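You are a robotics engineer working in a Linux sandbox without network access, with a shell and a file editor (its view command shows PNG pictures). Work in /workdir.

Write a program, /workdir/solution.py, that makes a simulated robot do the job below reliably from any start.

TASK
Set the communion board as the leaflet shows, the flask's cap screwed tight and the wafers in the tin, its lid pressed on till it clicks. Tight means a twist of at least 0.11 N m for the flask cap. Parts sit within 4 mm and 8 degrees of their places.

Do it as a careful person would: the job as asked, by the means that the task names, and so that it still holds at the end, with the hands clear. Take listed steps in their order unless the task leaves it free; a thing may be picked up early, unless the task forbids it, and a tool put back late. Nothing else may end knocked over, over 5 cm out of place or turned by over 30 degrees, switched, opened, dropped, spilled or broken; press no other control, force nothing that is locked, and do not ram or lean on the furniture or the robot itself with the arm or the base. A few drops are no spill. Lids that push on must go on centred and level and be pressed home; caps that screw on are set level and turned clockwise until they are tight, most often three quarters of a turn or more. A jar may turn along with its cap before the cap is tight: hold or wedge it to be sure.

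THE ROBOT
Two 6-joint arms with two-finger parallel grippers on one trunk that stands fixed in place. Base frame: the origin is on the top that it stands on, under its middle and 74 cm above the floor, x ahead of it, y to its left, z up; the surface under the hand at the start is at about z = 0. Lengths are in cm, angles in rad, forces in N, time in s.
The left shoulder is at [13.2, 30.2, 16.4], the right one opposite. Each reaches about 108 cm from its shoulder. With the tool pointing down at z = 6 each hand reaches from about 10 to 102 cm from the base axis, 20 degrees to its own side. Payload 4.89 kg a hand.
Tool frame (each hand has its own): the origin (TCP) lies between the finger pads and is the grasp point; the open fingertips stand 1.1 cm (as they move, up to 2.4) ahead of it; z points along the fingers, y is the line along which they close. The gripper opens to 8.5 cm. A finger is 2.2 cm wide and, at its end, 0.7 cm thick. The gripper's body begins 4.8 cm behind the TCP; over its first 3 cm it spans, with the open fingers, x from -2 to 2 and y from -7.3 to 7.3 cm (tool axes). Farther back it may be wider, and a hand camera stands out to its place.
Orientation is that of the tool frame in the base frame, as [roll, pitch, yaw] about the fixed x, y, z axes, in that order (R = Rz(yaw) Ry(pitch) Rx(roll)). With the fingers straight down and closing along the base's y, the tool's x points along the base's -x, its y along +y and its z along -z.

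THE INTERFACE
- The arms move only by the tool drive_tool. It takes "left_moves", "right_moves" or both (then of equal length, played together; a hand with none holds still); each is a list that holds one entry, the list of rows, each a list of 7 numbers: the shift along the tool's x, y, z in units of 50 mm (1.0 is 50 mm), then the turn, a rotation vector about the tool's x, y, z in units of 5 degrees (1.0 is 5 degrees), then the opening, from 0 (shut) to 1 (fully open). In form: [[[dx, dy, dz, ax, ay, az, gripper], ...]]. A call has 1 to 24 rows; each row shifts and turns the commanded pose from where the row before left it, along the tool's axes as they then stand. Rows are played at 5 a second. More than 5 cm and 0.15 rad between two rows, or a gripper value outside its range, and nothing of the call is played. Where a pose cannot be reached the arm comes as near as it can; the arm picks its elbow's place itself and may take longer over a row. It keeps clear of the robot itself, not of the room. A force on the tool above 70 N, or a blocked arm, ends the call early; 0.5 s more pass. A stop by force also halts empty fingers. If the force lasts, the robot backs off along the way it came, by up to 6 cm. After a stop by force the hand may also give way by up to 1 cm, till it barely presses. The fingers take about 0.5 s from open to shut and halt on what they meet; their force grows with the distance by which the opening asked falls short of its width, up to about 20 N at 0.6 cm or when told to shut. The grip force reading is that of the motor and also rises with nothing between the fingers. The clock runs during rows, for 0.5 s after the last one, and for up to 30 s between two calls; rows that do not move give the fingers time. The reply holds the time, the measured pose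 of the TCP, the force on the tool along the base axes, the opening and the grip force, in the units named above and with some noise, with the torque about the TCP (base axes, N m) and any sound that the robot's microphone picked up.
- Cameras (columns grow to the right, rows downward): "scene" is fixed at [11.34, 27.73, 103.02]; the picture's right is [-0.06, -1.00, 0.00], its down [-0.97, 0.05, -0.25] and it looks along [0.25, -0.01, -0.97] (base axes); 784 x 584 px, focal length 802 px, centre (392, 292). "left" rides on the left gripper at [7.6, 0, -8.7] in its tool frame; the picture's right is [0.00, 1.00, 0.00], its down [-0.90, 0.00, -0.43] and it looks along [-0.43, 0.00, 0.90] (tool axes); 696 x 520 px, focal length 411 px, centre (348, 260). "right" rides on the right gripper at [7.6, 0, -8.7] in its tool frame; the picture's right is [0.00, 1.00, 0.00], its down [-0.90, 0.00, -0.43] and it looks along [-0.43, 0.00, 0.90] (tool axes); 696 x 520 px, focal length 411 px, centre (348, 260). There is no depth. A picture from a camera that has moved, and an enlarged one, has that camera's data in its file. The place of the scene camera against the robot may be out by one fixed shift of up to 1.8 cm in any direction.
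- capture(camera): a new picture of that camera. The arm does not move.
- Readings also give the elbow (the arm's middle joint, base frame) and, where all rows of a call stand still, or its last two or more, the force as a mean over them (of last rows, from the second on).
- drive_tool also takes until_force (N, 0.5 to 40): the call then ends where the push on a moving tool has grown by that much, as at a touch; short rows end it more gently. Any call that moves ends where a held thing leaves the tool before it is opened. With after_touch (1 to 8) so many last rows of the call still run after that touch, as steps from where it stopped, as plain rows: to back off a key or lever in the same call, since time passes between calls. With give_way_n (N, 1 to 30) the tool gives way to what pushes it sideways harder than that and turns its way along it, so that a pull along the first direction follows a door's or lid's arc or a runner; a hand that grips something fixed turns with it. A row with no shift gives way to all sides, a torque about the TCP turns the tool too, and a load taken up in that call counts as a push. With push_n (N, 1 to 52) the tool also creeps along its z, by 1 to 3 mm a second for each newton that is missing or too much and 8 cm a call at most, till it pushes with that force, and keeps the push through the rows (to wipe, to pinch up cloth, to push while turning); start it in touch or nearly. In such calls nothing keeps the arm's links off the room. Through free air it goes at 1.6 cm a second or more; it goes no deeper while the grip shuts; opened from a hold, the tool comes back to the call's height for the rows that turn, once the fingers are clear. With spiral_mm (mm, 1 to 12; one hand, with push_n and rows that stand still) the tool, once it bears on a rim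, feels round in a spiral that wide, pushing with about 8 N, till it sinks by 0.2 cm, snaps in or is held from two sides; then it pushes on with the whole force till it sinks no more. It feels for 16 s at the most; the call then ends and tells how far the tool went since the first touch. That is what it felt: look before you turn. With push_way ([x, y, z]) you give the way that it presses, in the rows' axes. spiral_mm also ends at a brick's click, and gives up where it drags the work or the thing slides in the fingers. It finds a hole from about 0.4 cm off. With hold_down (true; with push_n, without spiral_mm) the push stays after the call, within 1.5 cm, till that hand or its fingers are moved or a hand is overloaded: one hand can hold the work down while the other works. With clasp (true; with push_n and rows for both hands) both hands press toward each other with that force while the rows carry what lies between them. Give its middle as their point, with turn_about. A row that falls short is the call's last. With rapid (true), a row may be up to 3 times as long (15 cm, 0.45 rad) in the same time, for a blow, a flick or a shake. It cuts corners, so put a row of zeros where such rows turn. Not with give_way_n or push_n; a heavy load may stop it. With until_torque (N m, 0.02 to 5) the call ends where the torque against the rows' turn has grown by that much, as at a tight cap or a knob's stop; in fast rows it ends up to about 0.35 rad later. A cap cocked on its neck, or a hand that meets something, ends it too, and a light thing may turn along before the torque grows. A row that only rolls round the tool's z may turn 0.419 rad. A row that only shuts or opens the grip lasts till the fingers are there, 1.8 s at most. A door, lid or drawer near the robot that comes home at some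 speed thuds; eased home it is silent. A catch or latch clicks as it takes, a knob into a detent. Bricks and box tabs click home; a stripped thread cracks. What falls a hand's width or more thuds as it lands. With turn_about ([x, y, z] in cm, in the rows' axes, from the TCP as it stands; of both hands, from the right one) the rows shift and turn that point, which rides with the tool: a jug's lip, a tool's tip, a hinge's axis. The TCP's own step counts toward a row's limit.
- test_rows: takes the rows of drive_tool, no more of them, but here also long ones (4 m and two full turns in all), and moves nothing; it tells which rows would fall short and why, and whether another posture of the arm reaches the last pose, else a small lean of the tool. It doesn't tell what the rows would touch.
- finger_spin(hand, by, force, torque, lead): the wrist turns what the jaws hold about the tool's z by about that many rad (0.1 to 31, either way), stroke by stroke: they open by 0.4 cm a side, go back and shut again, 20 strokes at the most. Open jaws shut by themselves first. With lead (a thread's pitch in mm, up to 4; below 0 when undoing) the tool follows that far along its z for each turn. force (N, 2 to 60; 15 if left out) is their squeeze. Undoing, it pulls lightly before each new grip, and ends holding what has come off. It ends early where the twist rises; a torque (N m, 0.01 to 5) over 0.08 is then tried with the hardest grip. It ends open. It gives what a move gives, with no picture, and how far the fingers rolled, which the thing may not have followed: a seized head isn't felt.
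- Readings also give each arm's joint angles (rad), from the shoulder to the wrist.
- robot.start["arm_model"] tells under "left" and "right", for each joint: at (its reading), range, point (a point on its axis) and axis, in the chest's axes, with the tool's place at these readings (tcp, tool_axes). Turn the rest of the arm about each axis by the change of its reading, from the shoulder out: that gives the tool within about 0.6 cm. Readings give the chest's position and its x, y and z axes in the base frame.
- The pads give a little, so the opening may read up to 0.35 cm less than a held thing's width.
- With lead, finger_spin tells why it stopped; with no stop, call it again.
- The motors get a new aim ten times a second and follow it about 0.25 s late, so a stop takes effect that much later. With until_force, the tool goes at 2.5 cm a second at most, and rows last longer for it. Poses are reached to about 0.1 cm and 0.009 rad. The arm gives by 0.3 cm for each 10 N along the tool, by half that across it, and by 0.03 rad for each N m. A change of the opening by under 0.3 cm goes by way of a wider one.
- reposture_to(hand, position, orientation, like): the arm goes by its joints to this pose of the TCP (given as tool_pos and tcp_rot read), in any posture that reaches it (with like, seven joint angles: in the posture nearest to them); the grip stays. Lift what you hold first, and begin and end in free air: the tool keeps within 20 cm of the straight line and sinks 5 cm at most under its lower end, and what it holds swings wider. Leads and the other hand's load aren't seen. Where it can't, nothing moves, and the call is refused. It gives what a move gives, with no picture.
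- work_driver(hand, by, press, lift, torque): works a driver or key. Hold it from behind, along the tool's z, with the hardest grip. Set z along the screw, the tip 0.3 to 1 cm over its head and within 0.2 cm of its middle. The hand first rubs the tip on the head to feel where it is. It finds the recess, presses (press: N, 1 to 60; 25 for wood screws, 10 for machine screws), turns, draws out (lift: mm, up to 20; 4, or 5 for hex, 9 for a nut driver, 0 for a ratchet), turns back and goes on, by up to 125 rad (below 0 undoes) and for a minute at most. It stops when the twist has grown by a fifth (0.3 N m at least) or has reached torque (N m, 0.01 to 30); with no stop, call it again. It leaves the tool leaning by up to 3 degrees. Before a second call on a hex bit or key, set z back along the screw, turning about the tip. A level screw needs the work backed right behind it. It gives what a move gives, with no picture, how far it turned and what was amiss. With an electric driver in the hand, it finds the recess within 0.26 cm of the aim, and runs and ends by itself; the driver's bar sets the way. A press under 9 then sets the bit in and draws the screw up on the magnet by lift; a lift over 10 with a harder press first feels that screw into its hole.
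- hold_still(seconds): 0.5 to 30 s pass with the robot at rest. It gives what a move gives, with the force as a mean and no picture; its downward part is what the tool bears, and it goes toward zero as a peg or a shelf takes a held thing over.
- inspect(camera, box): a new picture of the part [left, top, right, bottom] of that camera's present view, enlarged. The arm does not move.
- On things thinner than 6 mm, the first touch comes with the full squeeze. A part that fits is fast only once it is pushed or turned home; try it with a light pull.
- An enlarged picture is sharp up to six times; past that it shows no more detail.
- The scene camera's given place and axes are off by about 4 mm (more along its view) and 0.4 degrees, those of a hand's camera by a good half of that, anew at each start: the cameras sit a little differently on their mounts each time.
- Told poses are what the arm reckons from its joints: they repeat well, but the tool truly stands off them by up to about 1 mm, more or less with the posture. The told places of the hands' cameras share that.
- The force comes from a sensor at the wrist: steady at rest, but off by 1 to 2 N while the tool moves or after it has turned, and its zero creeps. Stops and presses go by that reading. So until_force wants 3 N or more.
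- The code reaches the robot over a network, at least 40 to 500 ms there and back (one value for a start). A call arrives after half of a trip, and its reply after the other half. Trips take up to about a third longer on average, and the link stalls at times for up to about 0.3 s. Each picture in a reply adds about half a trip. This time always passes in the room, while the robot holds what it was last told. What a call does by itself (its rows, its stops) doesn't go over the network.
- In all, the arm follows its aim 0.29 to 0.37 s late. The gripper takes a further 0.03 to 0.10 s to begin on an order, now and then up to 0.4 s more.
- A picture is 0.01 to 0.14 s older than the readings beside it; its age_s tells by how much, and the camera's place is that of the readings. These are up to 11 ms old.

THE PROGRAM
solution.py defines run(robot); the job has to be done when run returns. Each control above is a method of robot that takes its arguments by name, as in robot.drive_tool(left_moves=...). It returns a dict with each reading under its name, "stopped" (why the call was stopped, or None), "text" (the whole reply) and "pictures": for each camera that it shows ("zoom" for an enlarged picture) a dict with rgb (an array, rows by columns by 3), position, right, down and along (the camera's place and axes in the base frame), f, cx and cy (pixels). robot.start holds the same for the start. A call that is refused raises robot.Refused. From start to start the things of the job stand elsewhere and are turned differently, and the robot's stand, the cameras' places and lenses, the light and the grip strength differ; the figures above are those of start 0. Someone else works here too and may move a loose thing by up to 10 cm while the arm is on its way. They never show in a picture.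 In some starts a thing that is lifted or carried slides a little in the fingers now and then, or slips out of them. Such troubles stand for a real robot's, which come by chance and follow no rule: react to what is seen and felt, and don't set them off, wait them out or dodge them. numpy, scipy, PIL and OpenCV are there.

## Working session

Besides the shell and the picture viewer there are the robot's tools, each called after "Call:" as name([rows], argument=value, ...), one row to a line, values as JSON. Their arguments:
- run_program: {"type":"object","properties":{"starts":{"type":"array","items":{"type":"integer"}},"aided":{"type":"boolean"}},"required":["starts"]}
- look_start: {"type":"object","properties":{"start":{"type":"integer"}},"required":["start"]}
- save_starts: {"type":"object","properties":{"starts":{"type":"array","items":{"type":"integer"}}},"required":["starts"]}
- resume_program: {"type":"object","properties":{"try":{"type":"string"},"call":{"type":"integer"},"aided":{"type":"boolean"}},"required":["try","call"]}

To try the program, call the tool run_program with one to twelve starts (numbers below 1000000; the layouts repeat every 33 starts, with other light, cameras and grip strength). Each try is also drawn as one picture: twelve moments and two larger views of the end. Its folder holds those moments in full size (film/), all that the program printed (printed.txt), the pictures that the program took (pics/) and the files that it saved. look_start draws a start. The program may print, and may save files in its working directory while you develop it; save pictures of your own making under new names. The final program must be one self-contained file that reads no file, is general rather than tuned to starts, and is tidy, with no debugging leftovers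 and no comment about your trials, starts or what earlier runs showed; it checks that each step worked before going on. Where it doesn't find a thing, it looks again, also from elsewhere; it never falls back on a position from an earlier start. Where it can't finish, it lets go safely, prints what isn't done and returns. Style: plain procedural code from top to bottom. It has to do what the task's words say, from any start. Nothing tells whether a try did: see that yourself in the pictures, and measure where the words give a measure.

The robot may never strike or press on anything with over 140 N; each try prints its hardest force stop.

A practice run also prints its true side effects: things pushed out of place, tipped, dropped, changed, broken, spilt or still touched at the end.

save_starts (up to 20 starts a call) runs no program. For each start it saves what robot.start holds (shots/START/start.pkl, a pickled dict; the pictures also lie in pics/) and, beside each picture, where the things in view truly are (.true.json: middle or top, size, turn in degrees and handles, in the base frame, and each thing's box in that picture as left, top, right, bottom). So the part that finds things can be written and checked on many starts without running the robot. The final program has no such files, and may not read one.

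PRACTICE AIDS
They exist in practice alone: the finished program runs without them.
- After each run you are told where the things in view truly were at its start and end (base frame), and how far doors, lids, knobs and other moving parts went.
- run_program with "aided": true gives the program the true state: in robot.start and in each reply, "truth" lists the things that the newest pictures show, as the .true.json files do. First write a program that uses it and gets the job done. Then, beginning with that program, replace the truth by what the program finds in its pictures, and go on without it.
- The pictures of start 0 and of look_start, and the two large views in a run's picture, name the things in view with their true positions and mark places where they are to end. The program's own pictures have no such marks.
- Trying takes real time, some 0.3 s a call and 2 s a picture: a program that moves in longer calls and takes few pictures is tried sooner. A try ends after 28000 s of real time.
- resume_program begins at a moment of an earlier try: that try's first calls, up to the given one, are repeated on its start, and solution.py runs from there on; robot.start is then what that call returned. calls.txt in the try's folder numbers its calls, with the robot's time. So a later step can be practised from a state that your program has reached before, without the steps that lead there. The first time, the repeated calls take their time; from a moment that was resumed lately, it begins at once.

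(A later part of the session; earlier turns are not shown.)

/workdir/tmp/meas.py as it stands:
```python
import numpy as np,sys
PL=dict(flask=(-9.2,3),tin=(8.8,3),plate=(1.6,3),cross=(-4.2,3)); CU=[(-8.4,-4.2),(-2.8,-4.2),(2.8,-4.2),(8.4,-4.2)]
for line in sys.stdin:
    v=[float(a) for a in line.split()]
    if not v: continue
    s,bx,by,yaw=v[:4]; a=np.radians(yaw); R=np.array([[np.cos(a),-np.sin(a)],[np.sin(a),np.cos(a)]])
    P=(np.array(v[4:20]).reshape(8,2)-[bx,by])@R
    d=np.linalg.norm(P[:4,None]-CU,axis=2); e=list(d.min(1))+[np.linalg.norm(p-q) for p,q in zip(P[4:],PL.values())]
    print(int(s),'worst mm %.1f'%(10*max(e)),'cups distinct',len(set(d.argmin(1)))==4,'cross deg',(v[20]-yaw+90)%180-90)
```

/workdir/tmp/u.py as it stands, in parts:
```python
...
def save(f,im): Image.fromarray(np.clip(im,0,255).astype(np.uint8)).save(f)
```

Call:
run_program(starts=[2109,2110,2111,2113,2114,2116,2120,2122,2124,2126,2128,2133])

```text
start 2109: the program ran to its end; ended at 808 s after 521 calls; force stops 0; side effects: none; picture: runs/052_start2109/film.png
truly, at the start (base frame, cm): communion board middle [23.4, 12.2, 1.2], turned -178.0 degrees; communion cup middle [48.0, 15.6, 1.9], turned -173.0 degrees; communion cup middle [48.7, -5.7, 1.9], turned -179.0 degrees; communion cup middle [41.9, 4.2, 1.9], turned -62.0 degrees; communion cup middle [45.3, 23.6, 1.9], turned 123.0 degrees; juice flask middle [35.6, 27.5, 3.9], turned 29.0 degrees; bread tin middle [44.6, 40.0, 1.5], turned 152.0 degrees; wafer pack middle [31.8, 39.1, 1.7], turned 41.0 degrees; brass cross middle [28.7, 50.5, 5.3], turned -177.0 degrees; flask cap middle [47.6, 29.4, 0.8], turned -92.0 degrees; tin lid middle [22.4, 36.7, 0.9], turned 50.0 degrees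; ink cartridge middle [41.5, -7.2, 5.0], turned -90.0 degrees; ink cartridge middle [41.5, -12.8, 5.0], turned -90.0 degrees; cartridge block middle [41.5, -10.0, 1.4], turned -90.0 degrees; bible stand leaflet middle [45.4, 81.0, 13.3], turned -90.0 degrees; communion leaflet middle [61.9, 25.5, 13.3], turned -90.0 degrees
truly, at the end (base frame, cm): communion board middle [23.5, 12.3, 1.2], turned -178.0 degrees; communion cup middle [20.5, 16.5, 2.7], turned 173.0 degrees; communion cup middle [15.0, 16.2, 2.7], turned 33.0 degrees; communion cup middle [31.7, 16.6, 2.7], turned -16.0 degrees; communion cup middle [26.2, 16.6, 2.7], turned 140.0 degrees; juice flask middle [32.8, 9.6, 4.7], turned 149.0 degrees; footed plate middle [22.0, 9.3, 2.5], turned 40.0 degrees; brass cross middle [27.8, 9.4, 6.1], turned -178.0 degrees; flask cap middle [32.8, 9.6, 8.2], turned -47.0 degrees; tin lid middle [14.8, 9.0, 4.1], turned 126.0 degrees
Setback: the lid slipped out of the fingers.
Setback: the plate slipped out of the fingers.
The board is set.

start 2110: the program ran to its end; ended at 1018 s after 598 calls; force stops 0; side effects: none; picture: runs/052_start2110/film.png
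truly, at the start (base frame, cm): communion board middle [18.7, 19.9, 1.2], turned -8.0 degrees; communion cup middle [39.2, 4.5, 1.9], turned -111.0 degrees; communion cup middle [40.7, 14.7, 1.9], turned -68.0 degrees; communion cup middle [28.8, 7.8, 1.9], turned -67.0 degrees; communion cup middle [27.2, -0.4, 1.9], turned -67.0 degrees; juice flask middle [38.6, 21.0, 3.9], turned -90.0 degrees; bread tin middle [25.1, 35.0, 1.5], turned 106.0 degrees; wafer pack middle [38.0, 26.8, 1.7], turned 71.0 degrees; footed plate middle [37.4, 35.8, 1.7], turned 13.0 degrees; brass cross middle [31.1, 45.9, 5.3], turned -138.0 degrees; flask cap middle [45.3, 7.4, 0.8], turned -83.0 degrees; tin lid middle [40.1, 46.0, 0.9], turned 126.0 degrees; ink cartridge middle [41.5, -12.2, 5.0], turned -90.0 degrees; bible stand leaflet middle [45.4, 76.0, 13.3], turned -90.0 degrees; communion leaflet middle [61.9, 20.5, 13.3], turned -90.0 degrees; ink cartridge middle [41.5, -17.8, 5.0], turned -90.0 degrees
truly, at the end (base frame, cm): communion board middle [18.7, 19.9, 1.2], turned -8.0 degrees; communion cup middle [26.4, 14.6, 2.7], turned 91.0 degrees; communion cup middle [9.9, 17.0, 2.7], turned 12.0 degrees; communion cup middle [15.4, 16.1, 2.7], turned -14.0 degrees; communion cup middle [20.9, 15.3, 2.7], turned -45.0 degrees; juice flask middle [10.0, 24.2, 4.7], turned 44.0 degrees; bread tin middle [27.8, 21.6, 2.3], turned -156.0 degrees; wafer pack middle [27.8, 21.6, 2.9], turned 80.0 degrees; footed plate middle [20.7, 22.7, 2.5], turned 3.0 degrees; brass cross middle [15.0, 23.4, 6.1], turned -8.0 degrees; flask cap middle [10.0, 24.2, 8.2], turned -86.0 degrees; tin lid middle [27.8, 21.6, 4.2], turned 120.0 degrees
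Setback: the cap did not show where last seen.
Setback: the cap could not be lined up.
Setback: the cap showed a little off the place last seen.
The board is set.

start 2111: the program ran to its end; ended at 666 s after 446 calls; force stops 0; side effects: none; picture: runs/052_start2111/film.png
truly, at the start (base frame, cm): communion board middle [31.7, 13.3, 1.2], turned -95.0 degrees; communion cup middle [33.1, 46.1, 1.9], turned -92.0 degrees; communion cup middle [17.1, 22.6, 1.9], turned 108.0 degrees; communion cup middle [45.9, 19.4, 1.9], turned -80.0 degrees; communion cup middle [46.7, 5.6, 1.9], turned 110.0 degrees; juice flask middle [34.4, 30.5, 3.9], turned -127.0 degrees; bread tin middle [43.1, 34.2, 1.5], turned 150.0 degrees; wafer pack middle [22.7, 47.3, 1.7], turned 100.0 degrees; footed plate middle [44.3, 45.4, 1.7], turned -149.0 degrees; brass cross middle [35.0, 40.2, 5.3], turned 48.0 degrees; flask cap middle [25.9, 32.0, 0.8], turned 99.0 degrees; tin lid middle [20.3, 39.9, 0.9], turned 151.0 degrees; notched side middle [24.1, 88.0, 7.6], turned -90.0 degrees; bible stand leaflet middle [45.4, 81.0, 13.3], turned -90.0 degrees; oak plinth middle [21.5, 69.0, 2.2], turned -90.0 degrees; notched side middle [24.1, 94.0, 7.6], turned -90.0 degrees
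truly, at the end (base frame, cm): communion board middle [31.7, 13.3, 1.2], turned -95.0 degrees; communion cup middle [26.9, 5.3, 2.7], turned 67.0 degrees; communion cup middle [28.3, 22.1, 2.7], turned 133.0 degrees; communion cup middle [27.7, 16.4, 2.7], turned -53.0 degrees; communion cup middle [27.3, 10.8, 2.7], turned 150.0 degrees; juice flask middle [35.5, 22.3, 4.7], turned 110.0 degrees; bread tin middle [34.0, 4.4, 2.3], turned 70.0 degrees; wafer pack middle [33.9, 4.4, 2.9], turned -114.0 degrees; footed plate middle [34.6, 11.5, 2.5], turned -124.0 degrees; brass cross middle [35.1, 17.3, 6.1], turned 85.0 degrees; flask cap middle [35.5, 22.3, 8.2], turned -159.0 degrees; tin lid middle [34.0, 4.4, 4.1], turned -65.0 degrees
Setback: the cap did not show where last seen.
The board is set.

start 2113: the program ran to its end; ended at 811 s after 468 calls; force stops 0; side effects: none; picture: runs/052_start2113/film.png
truly, at the start (base frame, cm): communion board middle [30.0, 14.5, 1.2], turned -90.0 degrees; communion cup middle [42.6, 32.3, 1.9], turned -173.0 degrees; communion cup middle [43.0, 25.3, 1.9], turned 116.0 degrees; communion cup middle [40.6, 17.2, 1.9], turned -65.0 degrees; communion cup middle [42.7, 2.5, 1.9], turned -85.0 degrees; juice flask middle [43.1, 47.3, 3.9], turned 151.0 degrees; bread tin middle [13.5, 17.8, 1.5], turned -137.0 degrees; wafer pack middle [47.5, 53.9, 1.7], turned 5.0 degrees; footed plate middle [30.3, 41.4, 1.7], turned -26.0 degrees; brass cross middle [25.3, 33.4, 5.3], turned -158.0 degrees; flask cap middle [34.5, 52.7, 0.8], turned -116.0 degrees; tin lid middle [19.5, 47.1, 0.9], turned 89.0 degrees; notched side middle [24.1, 88.0, 7.6], turned -90.0 degrees; notched side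 middle [24.1, 94.0, 7.6], turned -90.0 degrees; ink cartridge middle [41.5, -7.2, 5.0], turned -90.0 degrees; oak plinth middle [21.5, 69.0, 2.2], turned -90.0 degrees
truly, at the end (base frame, cm): communion board middle [30.0, 14.5, 1.2], turned -90.0 degrees; communion cup middle [25.8, 22.9, 2.7], turned -126.0 degrees; communion cup middle [25.9, 17.3, 2.7], turned 130.0 degrees; communion cup middle [25.8, 11.7, 2.7], turned -37.0 degrees; communion cup middle [25.8, 6.1, 2.7], turned -67.0 degrees; juice flask middle [33.0, 23.8, 4.7], turned 61.0 degrees; bread tin middle [33.0, 5.8, 2.3], turned -164.0 degrees; footed plate middle [33.0, 13.0, 2.5], turned -41.0 degrees; brass cross middle [33.0, 18.7, 6.1], turned -90.0 degrees; flask cap middle [33.0, 23.8, 8.2], turned 129.0 degrees; tin lid middle [33.0, 5.8, 4.1], turned 14.0 degrees
The board is set.

start 2114: the program ran to its end; ended at 835 s after 520 calls; force stops 0; side effects: none; picture: runs/052_start2114/film.png
truly, at the start (base frame, cm): communion board middle [30.2, 17.0, 1.2], turned -92.0 degrees; communion cup middle [47.3, 28.6, 1.9], turned 111.0 degrees; communion cup middle [43.4, 18.0, 1.9], turned -62.0 degrees; communion cup middle [44.6, 9.7, 1.9], turned -42.0 degrees; communion cup middle [42.7, 2.8, 1.9], turned -160.0 degrees; juice flask middle [32.9, 37.0, 3.9], turned 139.0 degrees; bread tin middle [44.2, 36.5, 1.5], turned 142.0 degrees; wafer pack middle [22.9, 52.1, 1.7], turned -34.0 degrees; footed plate middle [43.2, 45.1, 1.7], turned 104.0 degrees; brass cross middle [18.1, 31.5, 5.3], turned -83.0 degrees; flask cap middle [15.5, 19.0, 0.8], turned 144.0 degrees; tin lid middle [20.1, 44.3, 0.9], turned 123.0 degrees; ink cartridge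 middle [41.5, -7.2, 5.0], turned -90.0 degrees; ink cartridge middle [41.5, -12.8, 5.0], turned -90.0 degrees; cartridge block middle [41.5, -10.0, 1.4], turned -90.0 degrees; filling stand middle [29.0, -9.0, 1.9], turned -90.0 degrees
truly, at the end (base frame, cm): communion board middle [30.2, 17.0, 1.2], turned -92.0 degrees; communion cup middle [25.8, 14.4, 2.7], turned 153.0 degrees; communion cup middle [26.3, 25.6, 2.7], turned -64.0 degrees; communion cup middle [26.1, 19.9, 2.7], turned 0.0 degrees; communion cup middle [25.7, 8.8, 2.7], turned 107.0 degrees; juice flask middle [33.5, 26.2, 4.7], turned 54.0 degrees; bread tin middle [32.9, 8.2, 2.3], turned 110.0 degrees; footed plate middle [33.2, 15.4, 2.5], turned 102.0 degrees; brass cross middle [33.4, 21.1, 6.1], turned -92.0 degrees; flask cap middle [33.5, 26.2, 8.2], turned -107.0 degrees; tin lid middle [32.9, 8.3, 4.2], turned -120.0 degrees
Setback: the cap did not show where last seen.
The board is set.

start 2116: the program ran to its end; ended at 736 s after 491 calls; force stops 0; side effects: none; picture: runs/052_start2116/film.png
truly, at the start (base frame, cm): communion board middle [31.0, 16.0, 1.2], turned -88.0 degrees; communion cup middle [54.4, 53.2, 1.9], turned 58.0 degrees; communion cup middle [28.6, 33.5, 1.9], turned 74.0 degrees; communion cup middle [46.9, 9.6, 1.9], turned -11.0 degrees; communion cup middle [44.1, 21.9, 1.9], turned -63.0 degrees; juice flask middle [42.9, 30.5, 3.9], turned -164.0 degrees; bread tin middle [4.7, 27.7, 1.5], turned 36.0 degrees; wafer pack middle [47.3, 15.0, 1.7], turned 97.0 degrees; footed plate middle [37.7, 43.4, 1.7], turned 145.0 degrees; brass cross middle [24.1, 43.1, 5.3], turned -15.0 degrees; flask cap middle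 [17.4, 26.5, 0.8], turned -75.0 degrees; tin lid middle [17.4, 14.8, 0.9], turned 78.0 degrees; ink cartridge middle [41.5, -7.2, 5.0], turned -90.0 degrees; ink cartridge middle [41.5, -12.8, 5.0], turned -90.0 degrees; cartridge block middle [41.5, -10.0, 1.4], turned -90.0 degrees; marker leaflet middle [61.9, -18.0, 13.3], turned -90.0 degrees
truly, at the end (base frame, cm): communion board middle [31.0, 15.9, 1.2], turned -89.0 degrees; communion cup middle [27.1, 7.4, 2.7], turned -44.0 degrees; communion cup middle [26.8, 12.9, 2.7], turned 46.0 degrees; communion cup middle [26.7, 18.5, 2.7], turned 38.0 degrees; communion cup middle [26.6, 24.2, 2.7], turned -60.0 degrees; juice flask middle [33.8, 25.2, 4.7], turned 127.0 degrees; bread tin middle [34.3, 7.2, 2.3], turned -129.0 degrees; footed plate middle [34.1, 14.3, 2.5], turned 133.0 degrees; brass cross middle [33.9, 20.2, 6.1], turned 91.0 degrees; flask cap middle [33.8, 25.2, 8.2], turned 37.0 degrees; tin lid middle [34.3, 7.2, 4.2], turned 47.0 degrees
The board is set.

start 2120: the program ran to its end; ended at 839 s after 555 calls; force stops 0; side effects: none; picture: runs/052_start2120/film.png
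truly, at the start (base frame, cm): communion board middle [21.6, 20.0, 1.2], turned 1.0 degrees; communion cup middle [47.7, 30.2, 1.9], turned -125.0 degrees; communion cup middle [39.4, 7.5, 1.9], turned -156.0 degrees; communion cup middle [41.1, 13.6, 1.9], turned 41.0 degrees; juice flask middle [36.4, 32.6, 3.9], turned 172.0 degrees; bread tin middle [18.8, 34.3, 1.5], turned -46.0 degrees; footed plate middle [40.6, 56.9, 1.7], turned 113.0 degrees; brass cross middle [43.5, 37.2, 5.3], turned 4.0 degrees; flask cap middle [39.3, 19.1, 0.8], turned -170.0 degrees; tin lid middle [31.5, 43.9, 0.9], turned -40.0 degrees; ink cartridge middle [41.5, -2.2, 5.0], turned -90.0 degrees; ink cartridge middle [41.5, -7.8, 5.0], turned -90.0 degrees; cartridge block middle [41.5, -5.0, 1.4], turned -90.0 degrees; marker leaflet middle [61.9, -13.0, 13.3], turned -90.0 degrees; bible stand leaflet middle [45.4, 86.0, 13.3], turned -90.0 degrees; notched side middle [24.1, 93.0, 7.6], turned -90.0 degrees
truly, at the end (base frame, cm): communion board middle [21.6, 20.0, 1.2], turned 1.0 degrees; communion cup middle [13.3, 15.7, 2.7], turned -3.0 degrees; communion cup middle [24.4, 15.9, 2.7], turned -153.0 degrees; communion cup middle [30.0, 16.0, 2.7], turned -154.0 degrees; communion cup middle [18.9, 15.7, 2.7], turned 89.0 degrees; juice flask middle [12.3, 22.9, 4.7], turned 50.0 degrees; bread tin middle [30.3, 23.1, 2.3], turned 163.0 degrees; footed plate middle [23.1, 23.0, 2.5], turned 70.0 degrees; brass cross middle [17.4, 22.9, 6.1], turned -179.0 degrees; flask cap middle [12.3, 22.9, 8.2], turned 108.0 degrees; tin lid middle [30.3, 23.1, 4.1], turned -39.0 degrees
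The board is set.

start 2122: the program ran to its end; ended at 934 s after 491 calls; force stops 0; side effects: none; picture: runs/052_start2122/film.png
truly, at the start (base frame, cm): communion board middle [25.4, 11.0, 1.2], turned -90.0 degrees; communion cup middle [42.4, 46.1, 1.9], turned -102.0 degrees; communion cup middle [10.6, 30.3, 1.9], turned 140.0 degrees; communion cup middle [37.9, 7.8, 1.9], turned -173.0 degrees; communion cup middle [42.5, -0.9, 1.9], turned -8.0 degrees; juice flask middle [31.7, 45.8, 3.9], turned -48.0 degrees; bread tin middle [30.6, 37.8, 1.5], turned 37.0 degrees; wafer pack middle [22.5, 43.3, 1.7], turned -127.0 degrees; footed plate middle [38.6, 18.1, 1.7], turned 39.0 degrees; brass cross middle [22.9, 36.6, 5.3], turned 26.0 degrees; flask cap middle [36.1, 30.0, 0.8], turned 127.0 degrees; tin lid middle [9.8, 15.5, 0.9], turned 128.0 degrees; ink cartridge middle [36.5, -12.2, 5.0], turned -90.0 degrees; bible stand leaflet middle [40.4, 76.0, 13.3], turned -90.0 degrees; communion leaflet middle [56.9, 20.5, 13.3], turned -90.0 degrees; ink cartridge middle [36.5, -17.8, 5.0], turned -90.0 degrees
truly, at the end (base frame, cm): communion board middle [25.4, 11.0, 1.2], turned -91.0 degrees; communion cup middle [21.2, 8.2, 2.7], turned -101.0 degrees; communion cup middle [21.1, 2.7, 2.7], turned -56.0 degrees; communion cup middle [21.4, 19.4, 2.7], turned -70.0 degrees; communion cup middle [21.2, 13.8, 2.7], turned 37.0 degrees; juice flask middle [28.5, 20.2, 4.7], turned -123.0 degrees; footed plate middle [28.4, 9.4, 2.5], turned 7.0 degrees; brass cross middle [28.5, 15.2, 6.1], turned -91.0 degrees; flask cap middle [28.5, 20.2, 8.2], turned -8.0 degrees; tin lid middle [28.4, 2.2, 4.1], turned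 111.0 degrees
Setback: the cap did not show where last seen.
The board is set.

start 2124: the program ran to its end; ended at 1410 s after 992 calls; force stops 0; side effects: none; picture: runs/052_start2124/film.png
truly, at the start (base frame, cm): communion board middle [19.5, 9.7, 1.2], turned 113.0 degrees; communion cup middle [29.6, 44.0, 1.9], turned -156.0 degrees; communion cup middle [35.9, 38.2, 1.9], turned -44.0 degrees; communion cup middle [35.9, 11.8, 1.9], turned -103.0 degrees; communion cup middle [40.7, 5.7, 1.9], turned -143.0 degrees; juice flask middle [29.1, 35.2, 3.9], turned 105.0 degrees; bread tin middle [20.2, 43.1, 1.5], turned 134.0 degrees; wafer pack middle [11.5, 31.4, 1.7], turned -39.0 degrees; footed plate middle [41.7, 46.7, 1.7], turned -159.0 degrees; brass cross middle [31.4, 27.6, 5.3], turned 136.0 degrees; flask cap middle [40.9, 18.0, 0.8], turned -144.0 degrees; marker leaflet middle [56.9, -23.0, 13.3], turned -90.0 degrees; marker cap middle [40.5, -27.0, 1.7], turned 90.0 degrees; marker cap middle [40.5, -33.0, 1.7], turned 90.0 degrees; bible stand leaflet middle [40.4, 76.0, 13.3], turned -90.0 degrees; notched side middle [19.1, 83.0, 7.6], turned -90.0 degrees
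truly, at the end (base frame, cm): communion board middle [19.5, 9.7, 1.2], turned 113.0 degrees; communion cup middle [22.3, 13.8, 2.7], turned -148.0 degrees; communion cup middle [24.4, 8.8, 2.7], turned -97.0 degrees; communion cup middle [26.6, 3.6, 2.7], turned 177.0 degrees; communion cup middle [20.1, 19.0, 2.7], turned 73.0 degrees; juice flask middle [20.4, 0.1, 4.7], turned -124.0 degrees; bread tin middle [13.4, 16.6, 2.3], turned -128.0 degrees; footed plate middle [16.1, 10.0, 2.5], turned -105.0 degrees; brass cross middle [18.4, 4.6, 6.1], turned 113.0 degrees; flask cap middle [20.4, 0.1, 8.2], turned -36.0 degrees; tin lid middle [13.4, 16.6, 4.1], turned -165.0 degrees
Setback: the tin did not show where last seen.
Setback: the right arm fell short of a pose.
Setback: the right arm fell short of a pose.
Setback: the left arm fell short of a pose.
Setback: the cup slipped out of the fingers.
The board is set.

start 2126: the program ran to its end; ended at 762 s after 472 calls; force stops 0; side effects: none; picture: runs/052_start2126/film.png
truly, at the start (base frame, cm): communion board middle [20.4, 10.8, 1.2], turned 174.0 degrees; communion cup middle [46.5, 26.2, 1.9], turned -180.0 degrees; communion cup middle [23.2, 23.9, 1.9], turned -137.0 degrees; communion cup middle [44.0, 39.7, 1.9], turned -137.0 degrees; communion cup middle [42.6, 1.2, 1.9], turned -68.0 degrees; juice flask middle [41.1, 12.0, 3.9], turned 86.0 degrees; bread tin middle [33.7, 28.7, 1.5], turned 25.0 degrees; wafer pack middle [41.0, 28.1, 1.7], turned 178.0 degrees; footed plate middle [50.1, 52.5, 1.7], turned 16.0 degrees; brass cross middle [41.4, 49.4, 5.3], turned -75.0 degrees; tin lid middle [34.5, 40.9, 0.9], turned -32.0 degrees; ink cartridge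 middle [41.5, -7.2, 5.0], turned -90.0 degrees; oak plinth middle [21.5, 69.0, 2.2], turned -90.0 degrees; ink cartridge middle [41.5, -12.8, 5.0], turned -90.0 degrees; bible stand leaflet middle [45.4, 81.0, 13.3], turned -90.0 degrees; cartridge block middle [41.5, -10.0, 1.4], turned -90.0 degrees
truly, at the end (base frame, cm): communion board middle [20.4, 10.8, 1.2], turned 174.0 degrees; communion cup middle [18.0, 15.2, 2.7], turned 142.0 degrees; communion cup middle [12.6, 15.9, 2.7], turned 50.0 degrees; communion cup middle [29.2, 13.9, 2.7], turned -129.0 degrees; communion cup middle [23.6, 14.6, 2.7], turned -89.0 degrees; juice flask middle [29.3, 6.8, 4.7], turned -9.0 degrees; footed plate middle [18.5, 7.9, 2.5], turned -113.0 degrees; brass cross middle [24.3, 7.3, 6.1], turned -6.0 degrees; flask cap middle [29.3, 6.8, 8.2], turned 56.0 degrees; tin lid middle [11.3, 8.7, 4.1], turned -24.0 degrees
The board is set.

start 2128: the program ran to its end; ended at 896 s after 479 calls; force stops 0; side effects: none; picture: runs/052_start2128/film.png
truly, at the start (base frame, cm): communion board middle [16.4, 17.6, 1.2], turned -95.0 degrees; communion cup middle [33.0, 11.8, 1.9], turned 102.0 degrees; communion cup middle [45.9, 37.2, 1.9], turned -146.0 degrees; communion cup middle [41.9, 18.5, 1.9], turned 22.0 degrees; communion cup middle [32.3, 18.6, 1.9], turned 49.0 degrees; juice flask middle [23.3, 34.9, 3.9], turned -27.0 degrees; bread tin middle [20.5, 47.8, 1.5], turned -156.0 degrees; wafer pack middle [33.4, 35.6, 1.7], turned 90.0 degrees; footed plate middle [36.9, 27.1, 1.7], turned 7.0 degrees; brass cross middle [38.7, 9.0, 5.3], turned -83.0 degrees; flask cap middle [28.8, 2.4, 0.8], turned 122.0 degrees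; tin lid middle [37.0, 53.3, 0.9], turned 176.0 degrees; marker leaflet middle [61.9, -18.0, 13.3], turned -90.0 degrees; ink cartridge middle [41.5, -7.2, 5.0], turned -90.0 degrees; ink cartridge middle [41.5, -12.8, 5.0], turned -90.0 degrees; bible stand leaflet middle [45.4, 81.0, 13.3], turned -90.0 degrees
truly, at the end (base frame, cm): communion board middle [16.4, 17.7, 1.2], turned -95.0 degrees; communion cup middle [12.5, 20.8, 2.7], turned 113.0 degrees; communion cup middle [11.4, 9.7, 2.7], turned -116.0 degrees; communion cup middle [12.0, 15.3, 2.7], turned 137.0 degrees; communion cup middle [13.0, 26.4, 2.7], turned 119.0 degrees; juice flask middle [20.2, 26.6, 4.7], turned 97.0 degrees; wafer pack middle [18.6, 8.7, 2.9], turned 82.0 degrees; footed plate middle [19.2, 15.9, 2.5], turned 16.0 degrees; brass cross middle [19.8, 21.5, 6.1], turned 85.0 degrees; flask cap middle [20.2, 26.6, 8.2], turned -69.0 degrees; tin lid middle [18.6, 8.6, 4.1], turned 95.0 degrees
Setback: the cup did not show where last seen.
The board is set.

start 2133: the program ran to its end; ended at 1010 s after 529 calls; force stops 0; side effects: none; picture: runs/052_start2133/film.png
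truly, at the start (base frame, cm): communion board middle [26.3, 16.8, 1.2], turned -96.0 degrees; communion cup middle [31.3, 50.6, 1.9], turned -31.0 degrees; communion cup middle [46.9, 2.8, 1.9], turned -68.0 degrees; communion cup middle [39.0, 6.0, 1.9], turned -83.0 degrees; communion cup middle [39.7, 18.8, 1.9], turned 43.0 degrees; juice flask middle [26.4, 40.3, 3.9], turned 85.0 degrees; bread tin middle [37.9, 51.8, 1.5], turned -87.0 degrees; wafer pack middle [44.1, 26.6, 1.7], turned 177.0 degrees; footed plate middle [42.7, 43.7, 1.7], turned -158.0 degrees; brass cross middle [18.7, 38.2, 5.3], turned -174.0 degrees; flask cap middle [47.2, 35.4, 0.8], turned 23.0 degrees; tin lid middle [33.4, 37.8, 0.9], turned -103.0 degrees; ink cartridge middle [41.5, -7.2, 5.0], turned -90.0 degrees; ink cartridge middle [41.5, -12.8, 5.0], turned -90.0 degrees; cartridge block middle [41.5, -10.0, 1.4], turned -90.0 degrees; marker leaflet middle [61.9, -18.0, 13.3], turned -90.0 degrees
truly, at the end (base frame, cm): communion board middle [26.4, 16.8, 1.2], turned -96.0 degrees; communion cup middle [21.2, 8.9, 2.7], turned -128.0 degrees; communion cup middle [21.9, 14.5, 2.7], turned -179.0 degrees; communion cup middle [22.5, 20.1, 2.7], turned -87.0 degrees; communion cup middle [23.1, 25.5, 2.7], turned 99.0 degrees; juice flask middle [30.3, 25.7, 4.7], turned 132.0 degrees; bread tin middle [28.4, 7.7, 2.3], turned -147.0 degrees; footed plate middle [29.2, 14.9, 2.5], turned 152.0 degrees; brass cross middle [29.8, 20.7, 6.1], turned 84.0 degrees; flask cap middle [30.3, 25.7, 8.2], turned 94.0 degrees; tin lid middle [28.4, 7.7, 4.1], turned -170.0 degrees
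The board is set.
```

```bash
cd /workdir && cmp solution.py runs/052_start2133/solution.py && echo same-file; python3 tmp/meas.py <<'E'
2109 23.5 12.3 -178 20.5 16.5 15.0 16.2 31.7 16.6 26.2 16.6 32.8 9.6 14.8 9.0 22.0 9.3 27.8 9.4 -178
2110 18.7 19.9 -8 26.4 14.6 9.9 17.0 15.4 16.1 20.9 15.3 10.0 24.2 27.8 21.6 20.7 22.7 15.0 23.4 -8
2111 31.7 13.3 -95 26.9 5.3 28.3 22.1 27.7 16.4 27.3 10.8 35.5 22.3 34.0 4.4 34.6 11.5 35.1 17.3 85
2113 30.0 14.5 -90 25.8 22.9 25.9 17.3 25.8 11.7 25.8 6.1 33.0 23.8 33.0 5.8 33.0 13.0 33.0 18.7 -90
2114 30.2 17.0 -92 25.8 14.4 26.3 25.6 26.1 19.9 25.7 8.8 33.5 26.2 32.9 8.2 33.2 15.4 33.4 21.1 -92
2116 31.0 15.9 -89 27.1 7.4 26.8 12.9 26.7 18.5 26.6 24.2 33.8 25.2 34.3 7.2 34.1 14.3 33.9 20.2 91
2120 21.6 20.0 1 13.3 15.7 24.4 15.9 30.0 16.0 18.9 15.7 12.3 22.9 30.3 23.1 23.1 23.0 17.4 22.9 -179
2122 25.4 11.0 -91 21.2 8.2 21.1 2.7 21.4 19.4 21.2 13.8 28.5 20.2 28.4 2.2 28.4 9.4 28.5 15.2 -91
2124 19.5 9.7 113 22.3 13.8 24.4 8.8 26.6 3.6 20.1 19.0 20.4 0.1 13.4 16.6 16.1 10.0 18.4 4.6 113
2126 20.4 10.8 174 18.0 15.2 12.6 15.9 29.2 13.9 23.6 14.6 29.3 6.8 11.3 8.7 18.5 7.9 24.3 7.3 -6
2128 16.4 17.7 -95 12.5 20.8 11.4 9.7 12.0 15.3 13.0 26.4 20.2 26.6 18.6 8.6 19.2 15.9 19.8 21.5 85
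2133 26.4 16.8 -96 21.2 8.9 21.9 14.5 22.5 20.1 23.1 25.5 30.3 25.7 28.4 7.7 29.2 14.9 29.8 20.7 84
E
python3 - <<'E'
from PIL import Image, ImageDraw
S=(2109,2110,2111,2113,2114,2116,2120,2122,2124,2126,2128,2133)
W=Image.new('RGB',(348*4,260*3))
import glob
for i,s in enumerate(S):
    f=sorted(glob.glob(f'/workdir/runs/052_start{s}/pics/*.png'),key=lambda f:int(f.split('/')[-1].split('_')[0]))[-1]
    m=Image.open(f).convert('RGB').resize((348,260)); ImageDraw.Draw(m).text((3,3),str(s),fill=(255,255,0)); W.paste(m,(348*(i%4),260*(i//4)))
W.save('/workdir/tmp/ends.png')
E
```

```text
same-file
2109 worst mm 2.0 cups distinct True cross deg 0.0
2110 worst mm 1.4 cups distinct True cross deg 0.0
2111 worst mm 1.5 cups distinct True cross deg 0.0
2113 worst mm 1.0 cups distinct True cross deg 0.0
2114 worst mm 1.2 cups distinct True cross deg 0.0
2116 worst mm 1.6 cups distinct True cross deg 0.0
2120 worst mm 0.9 cups distinct True cross deg 0.0
2122 worst mm 1.6 cups distinct True cross deg 0.0
2124 worst mm 1.2 cups distinct True cross deg 0.0
2126 worst mm 2.0 cups distinct True cross deg 0.0
2128 worst mm 1.3 cups distinct True cross deg 0.0
2133 worst mm 1.5 cups distinct True cross deg 0.0
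```

View /workdir/tmp/ends.png

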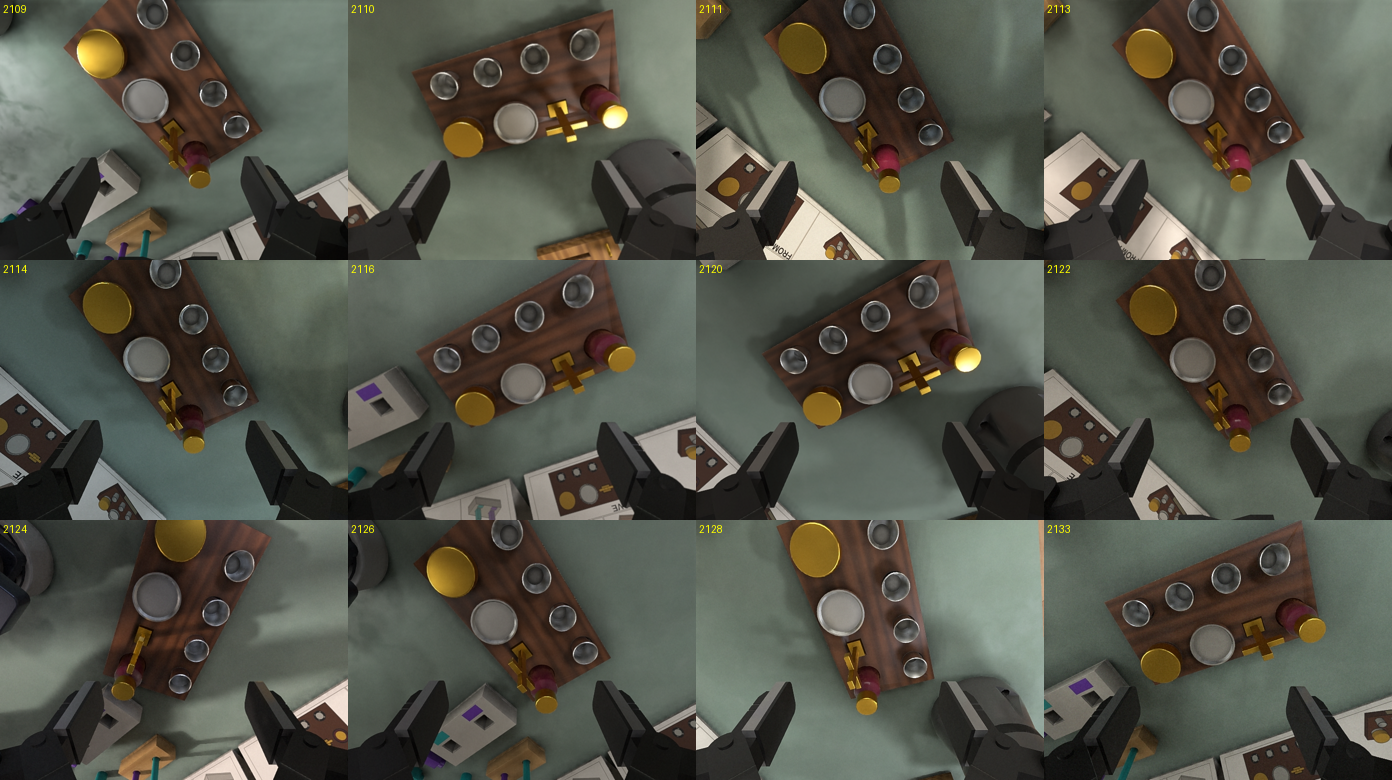

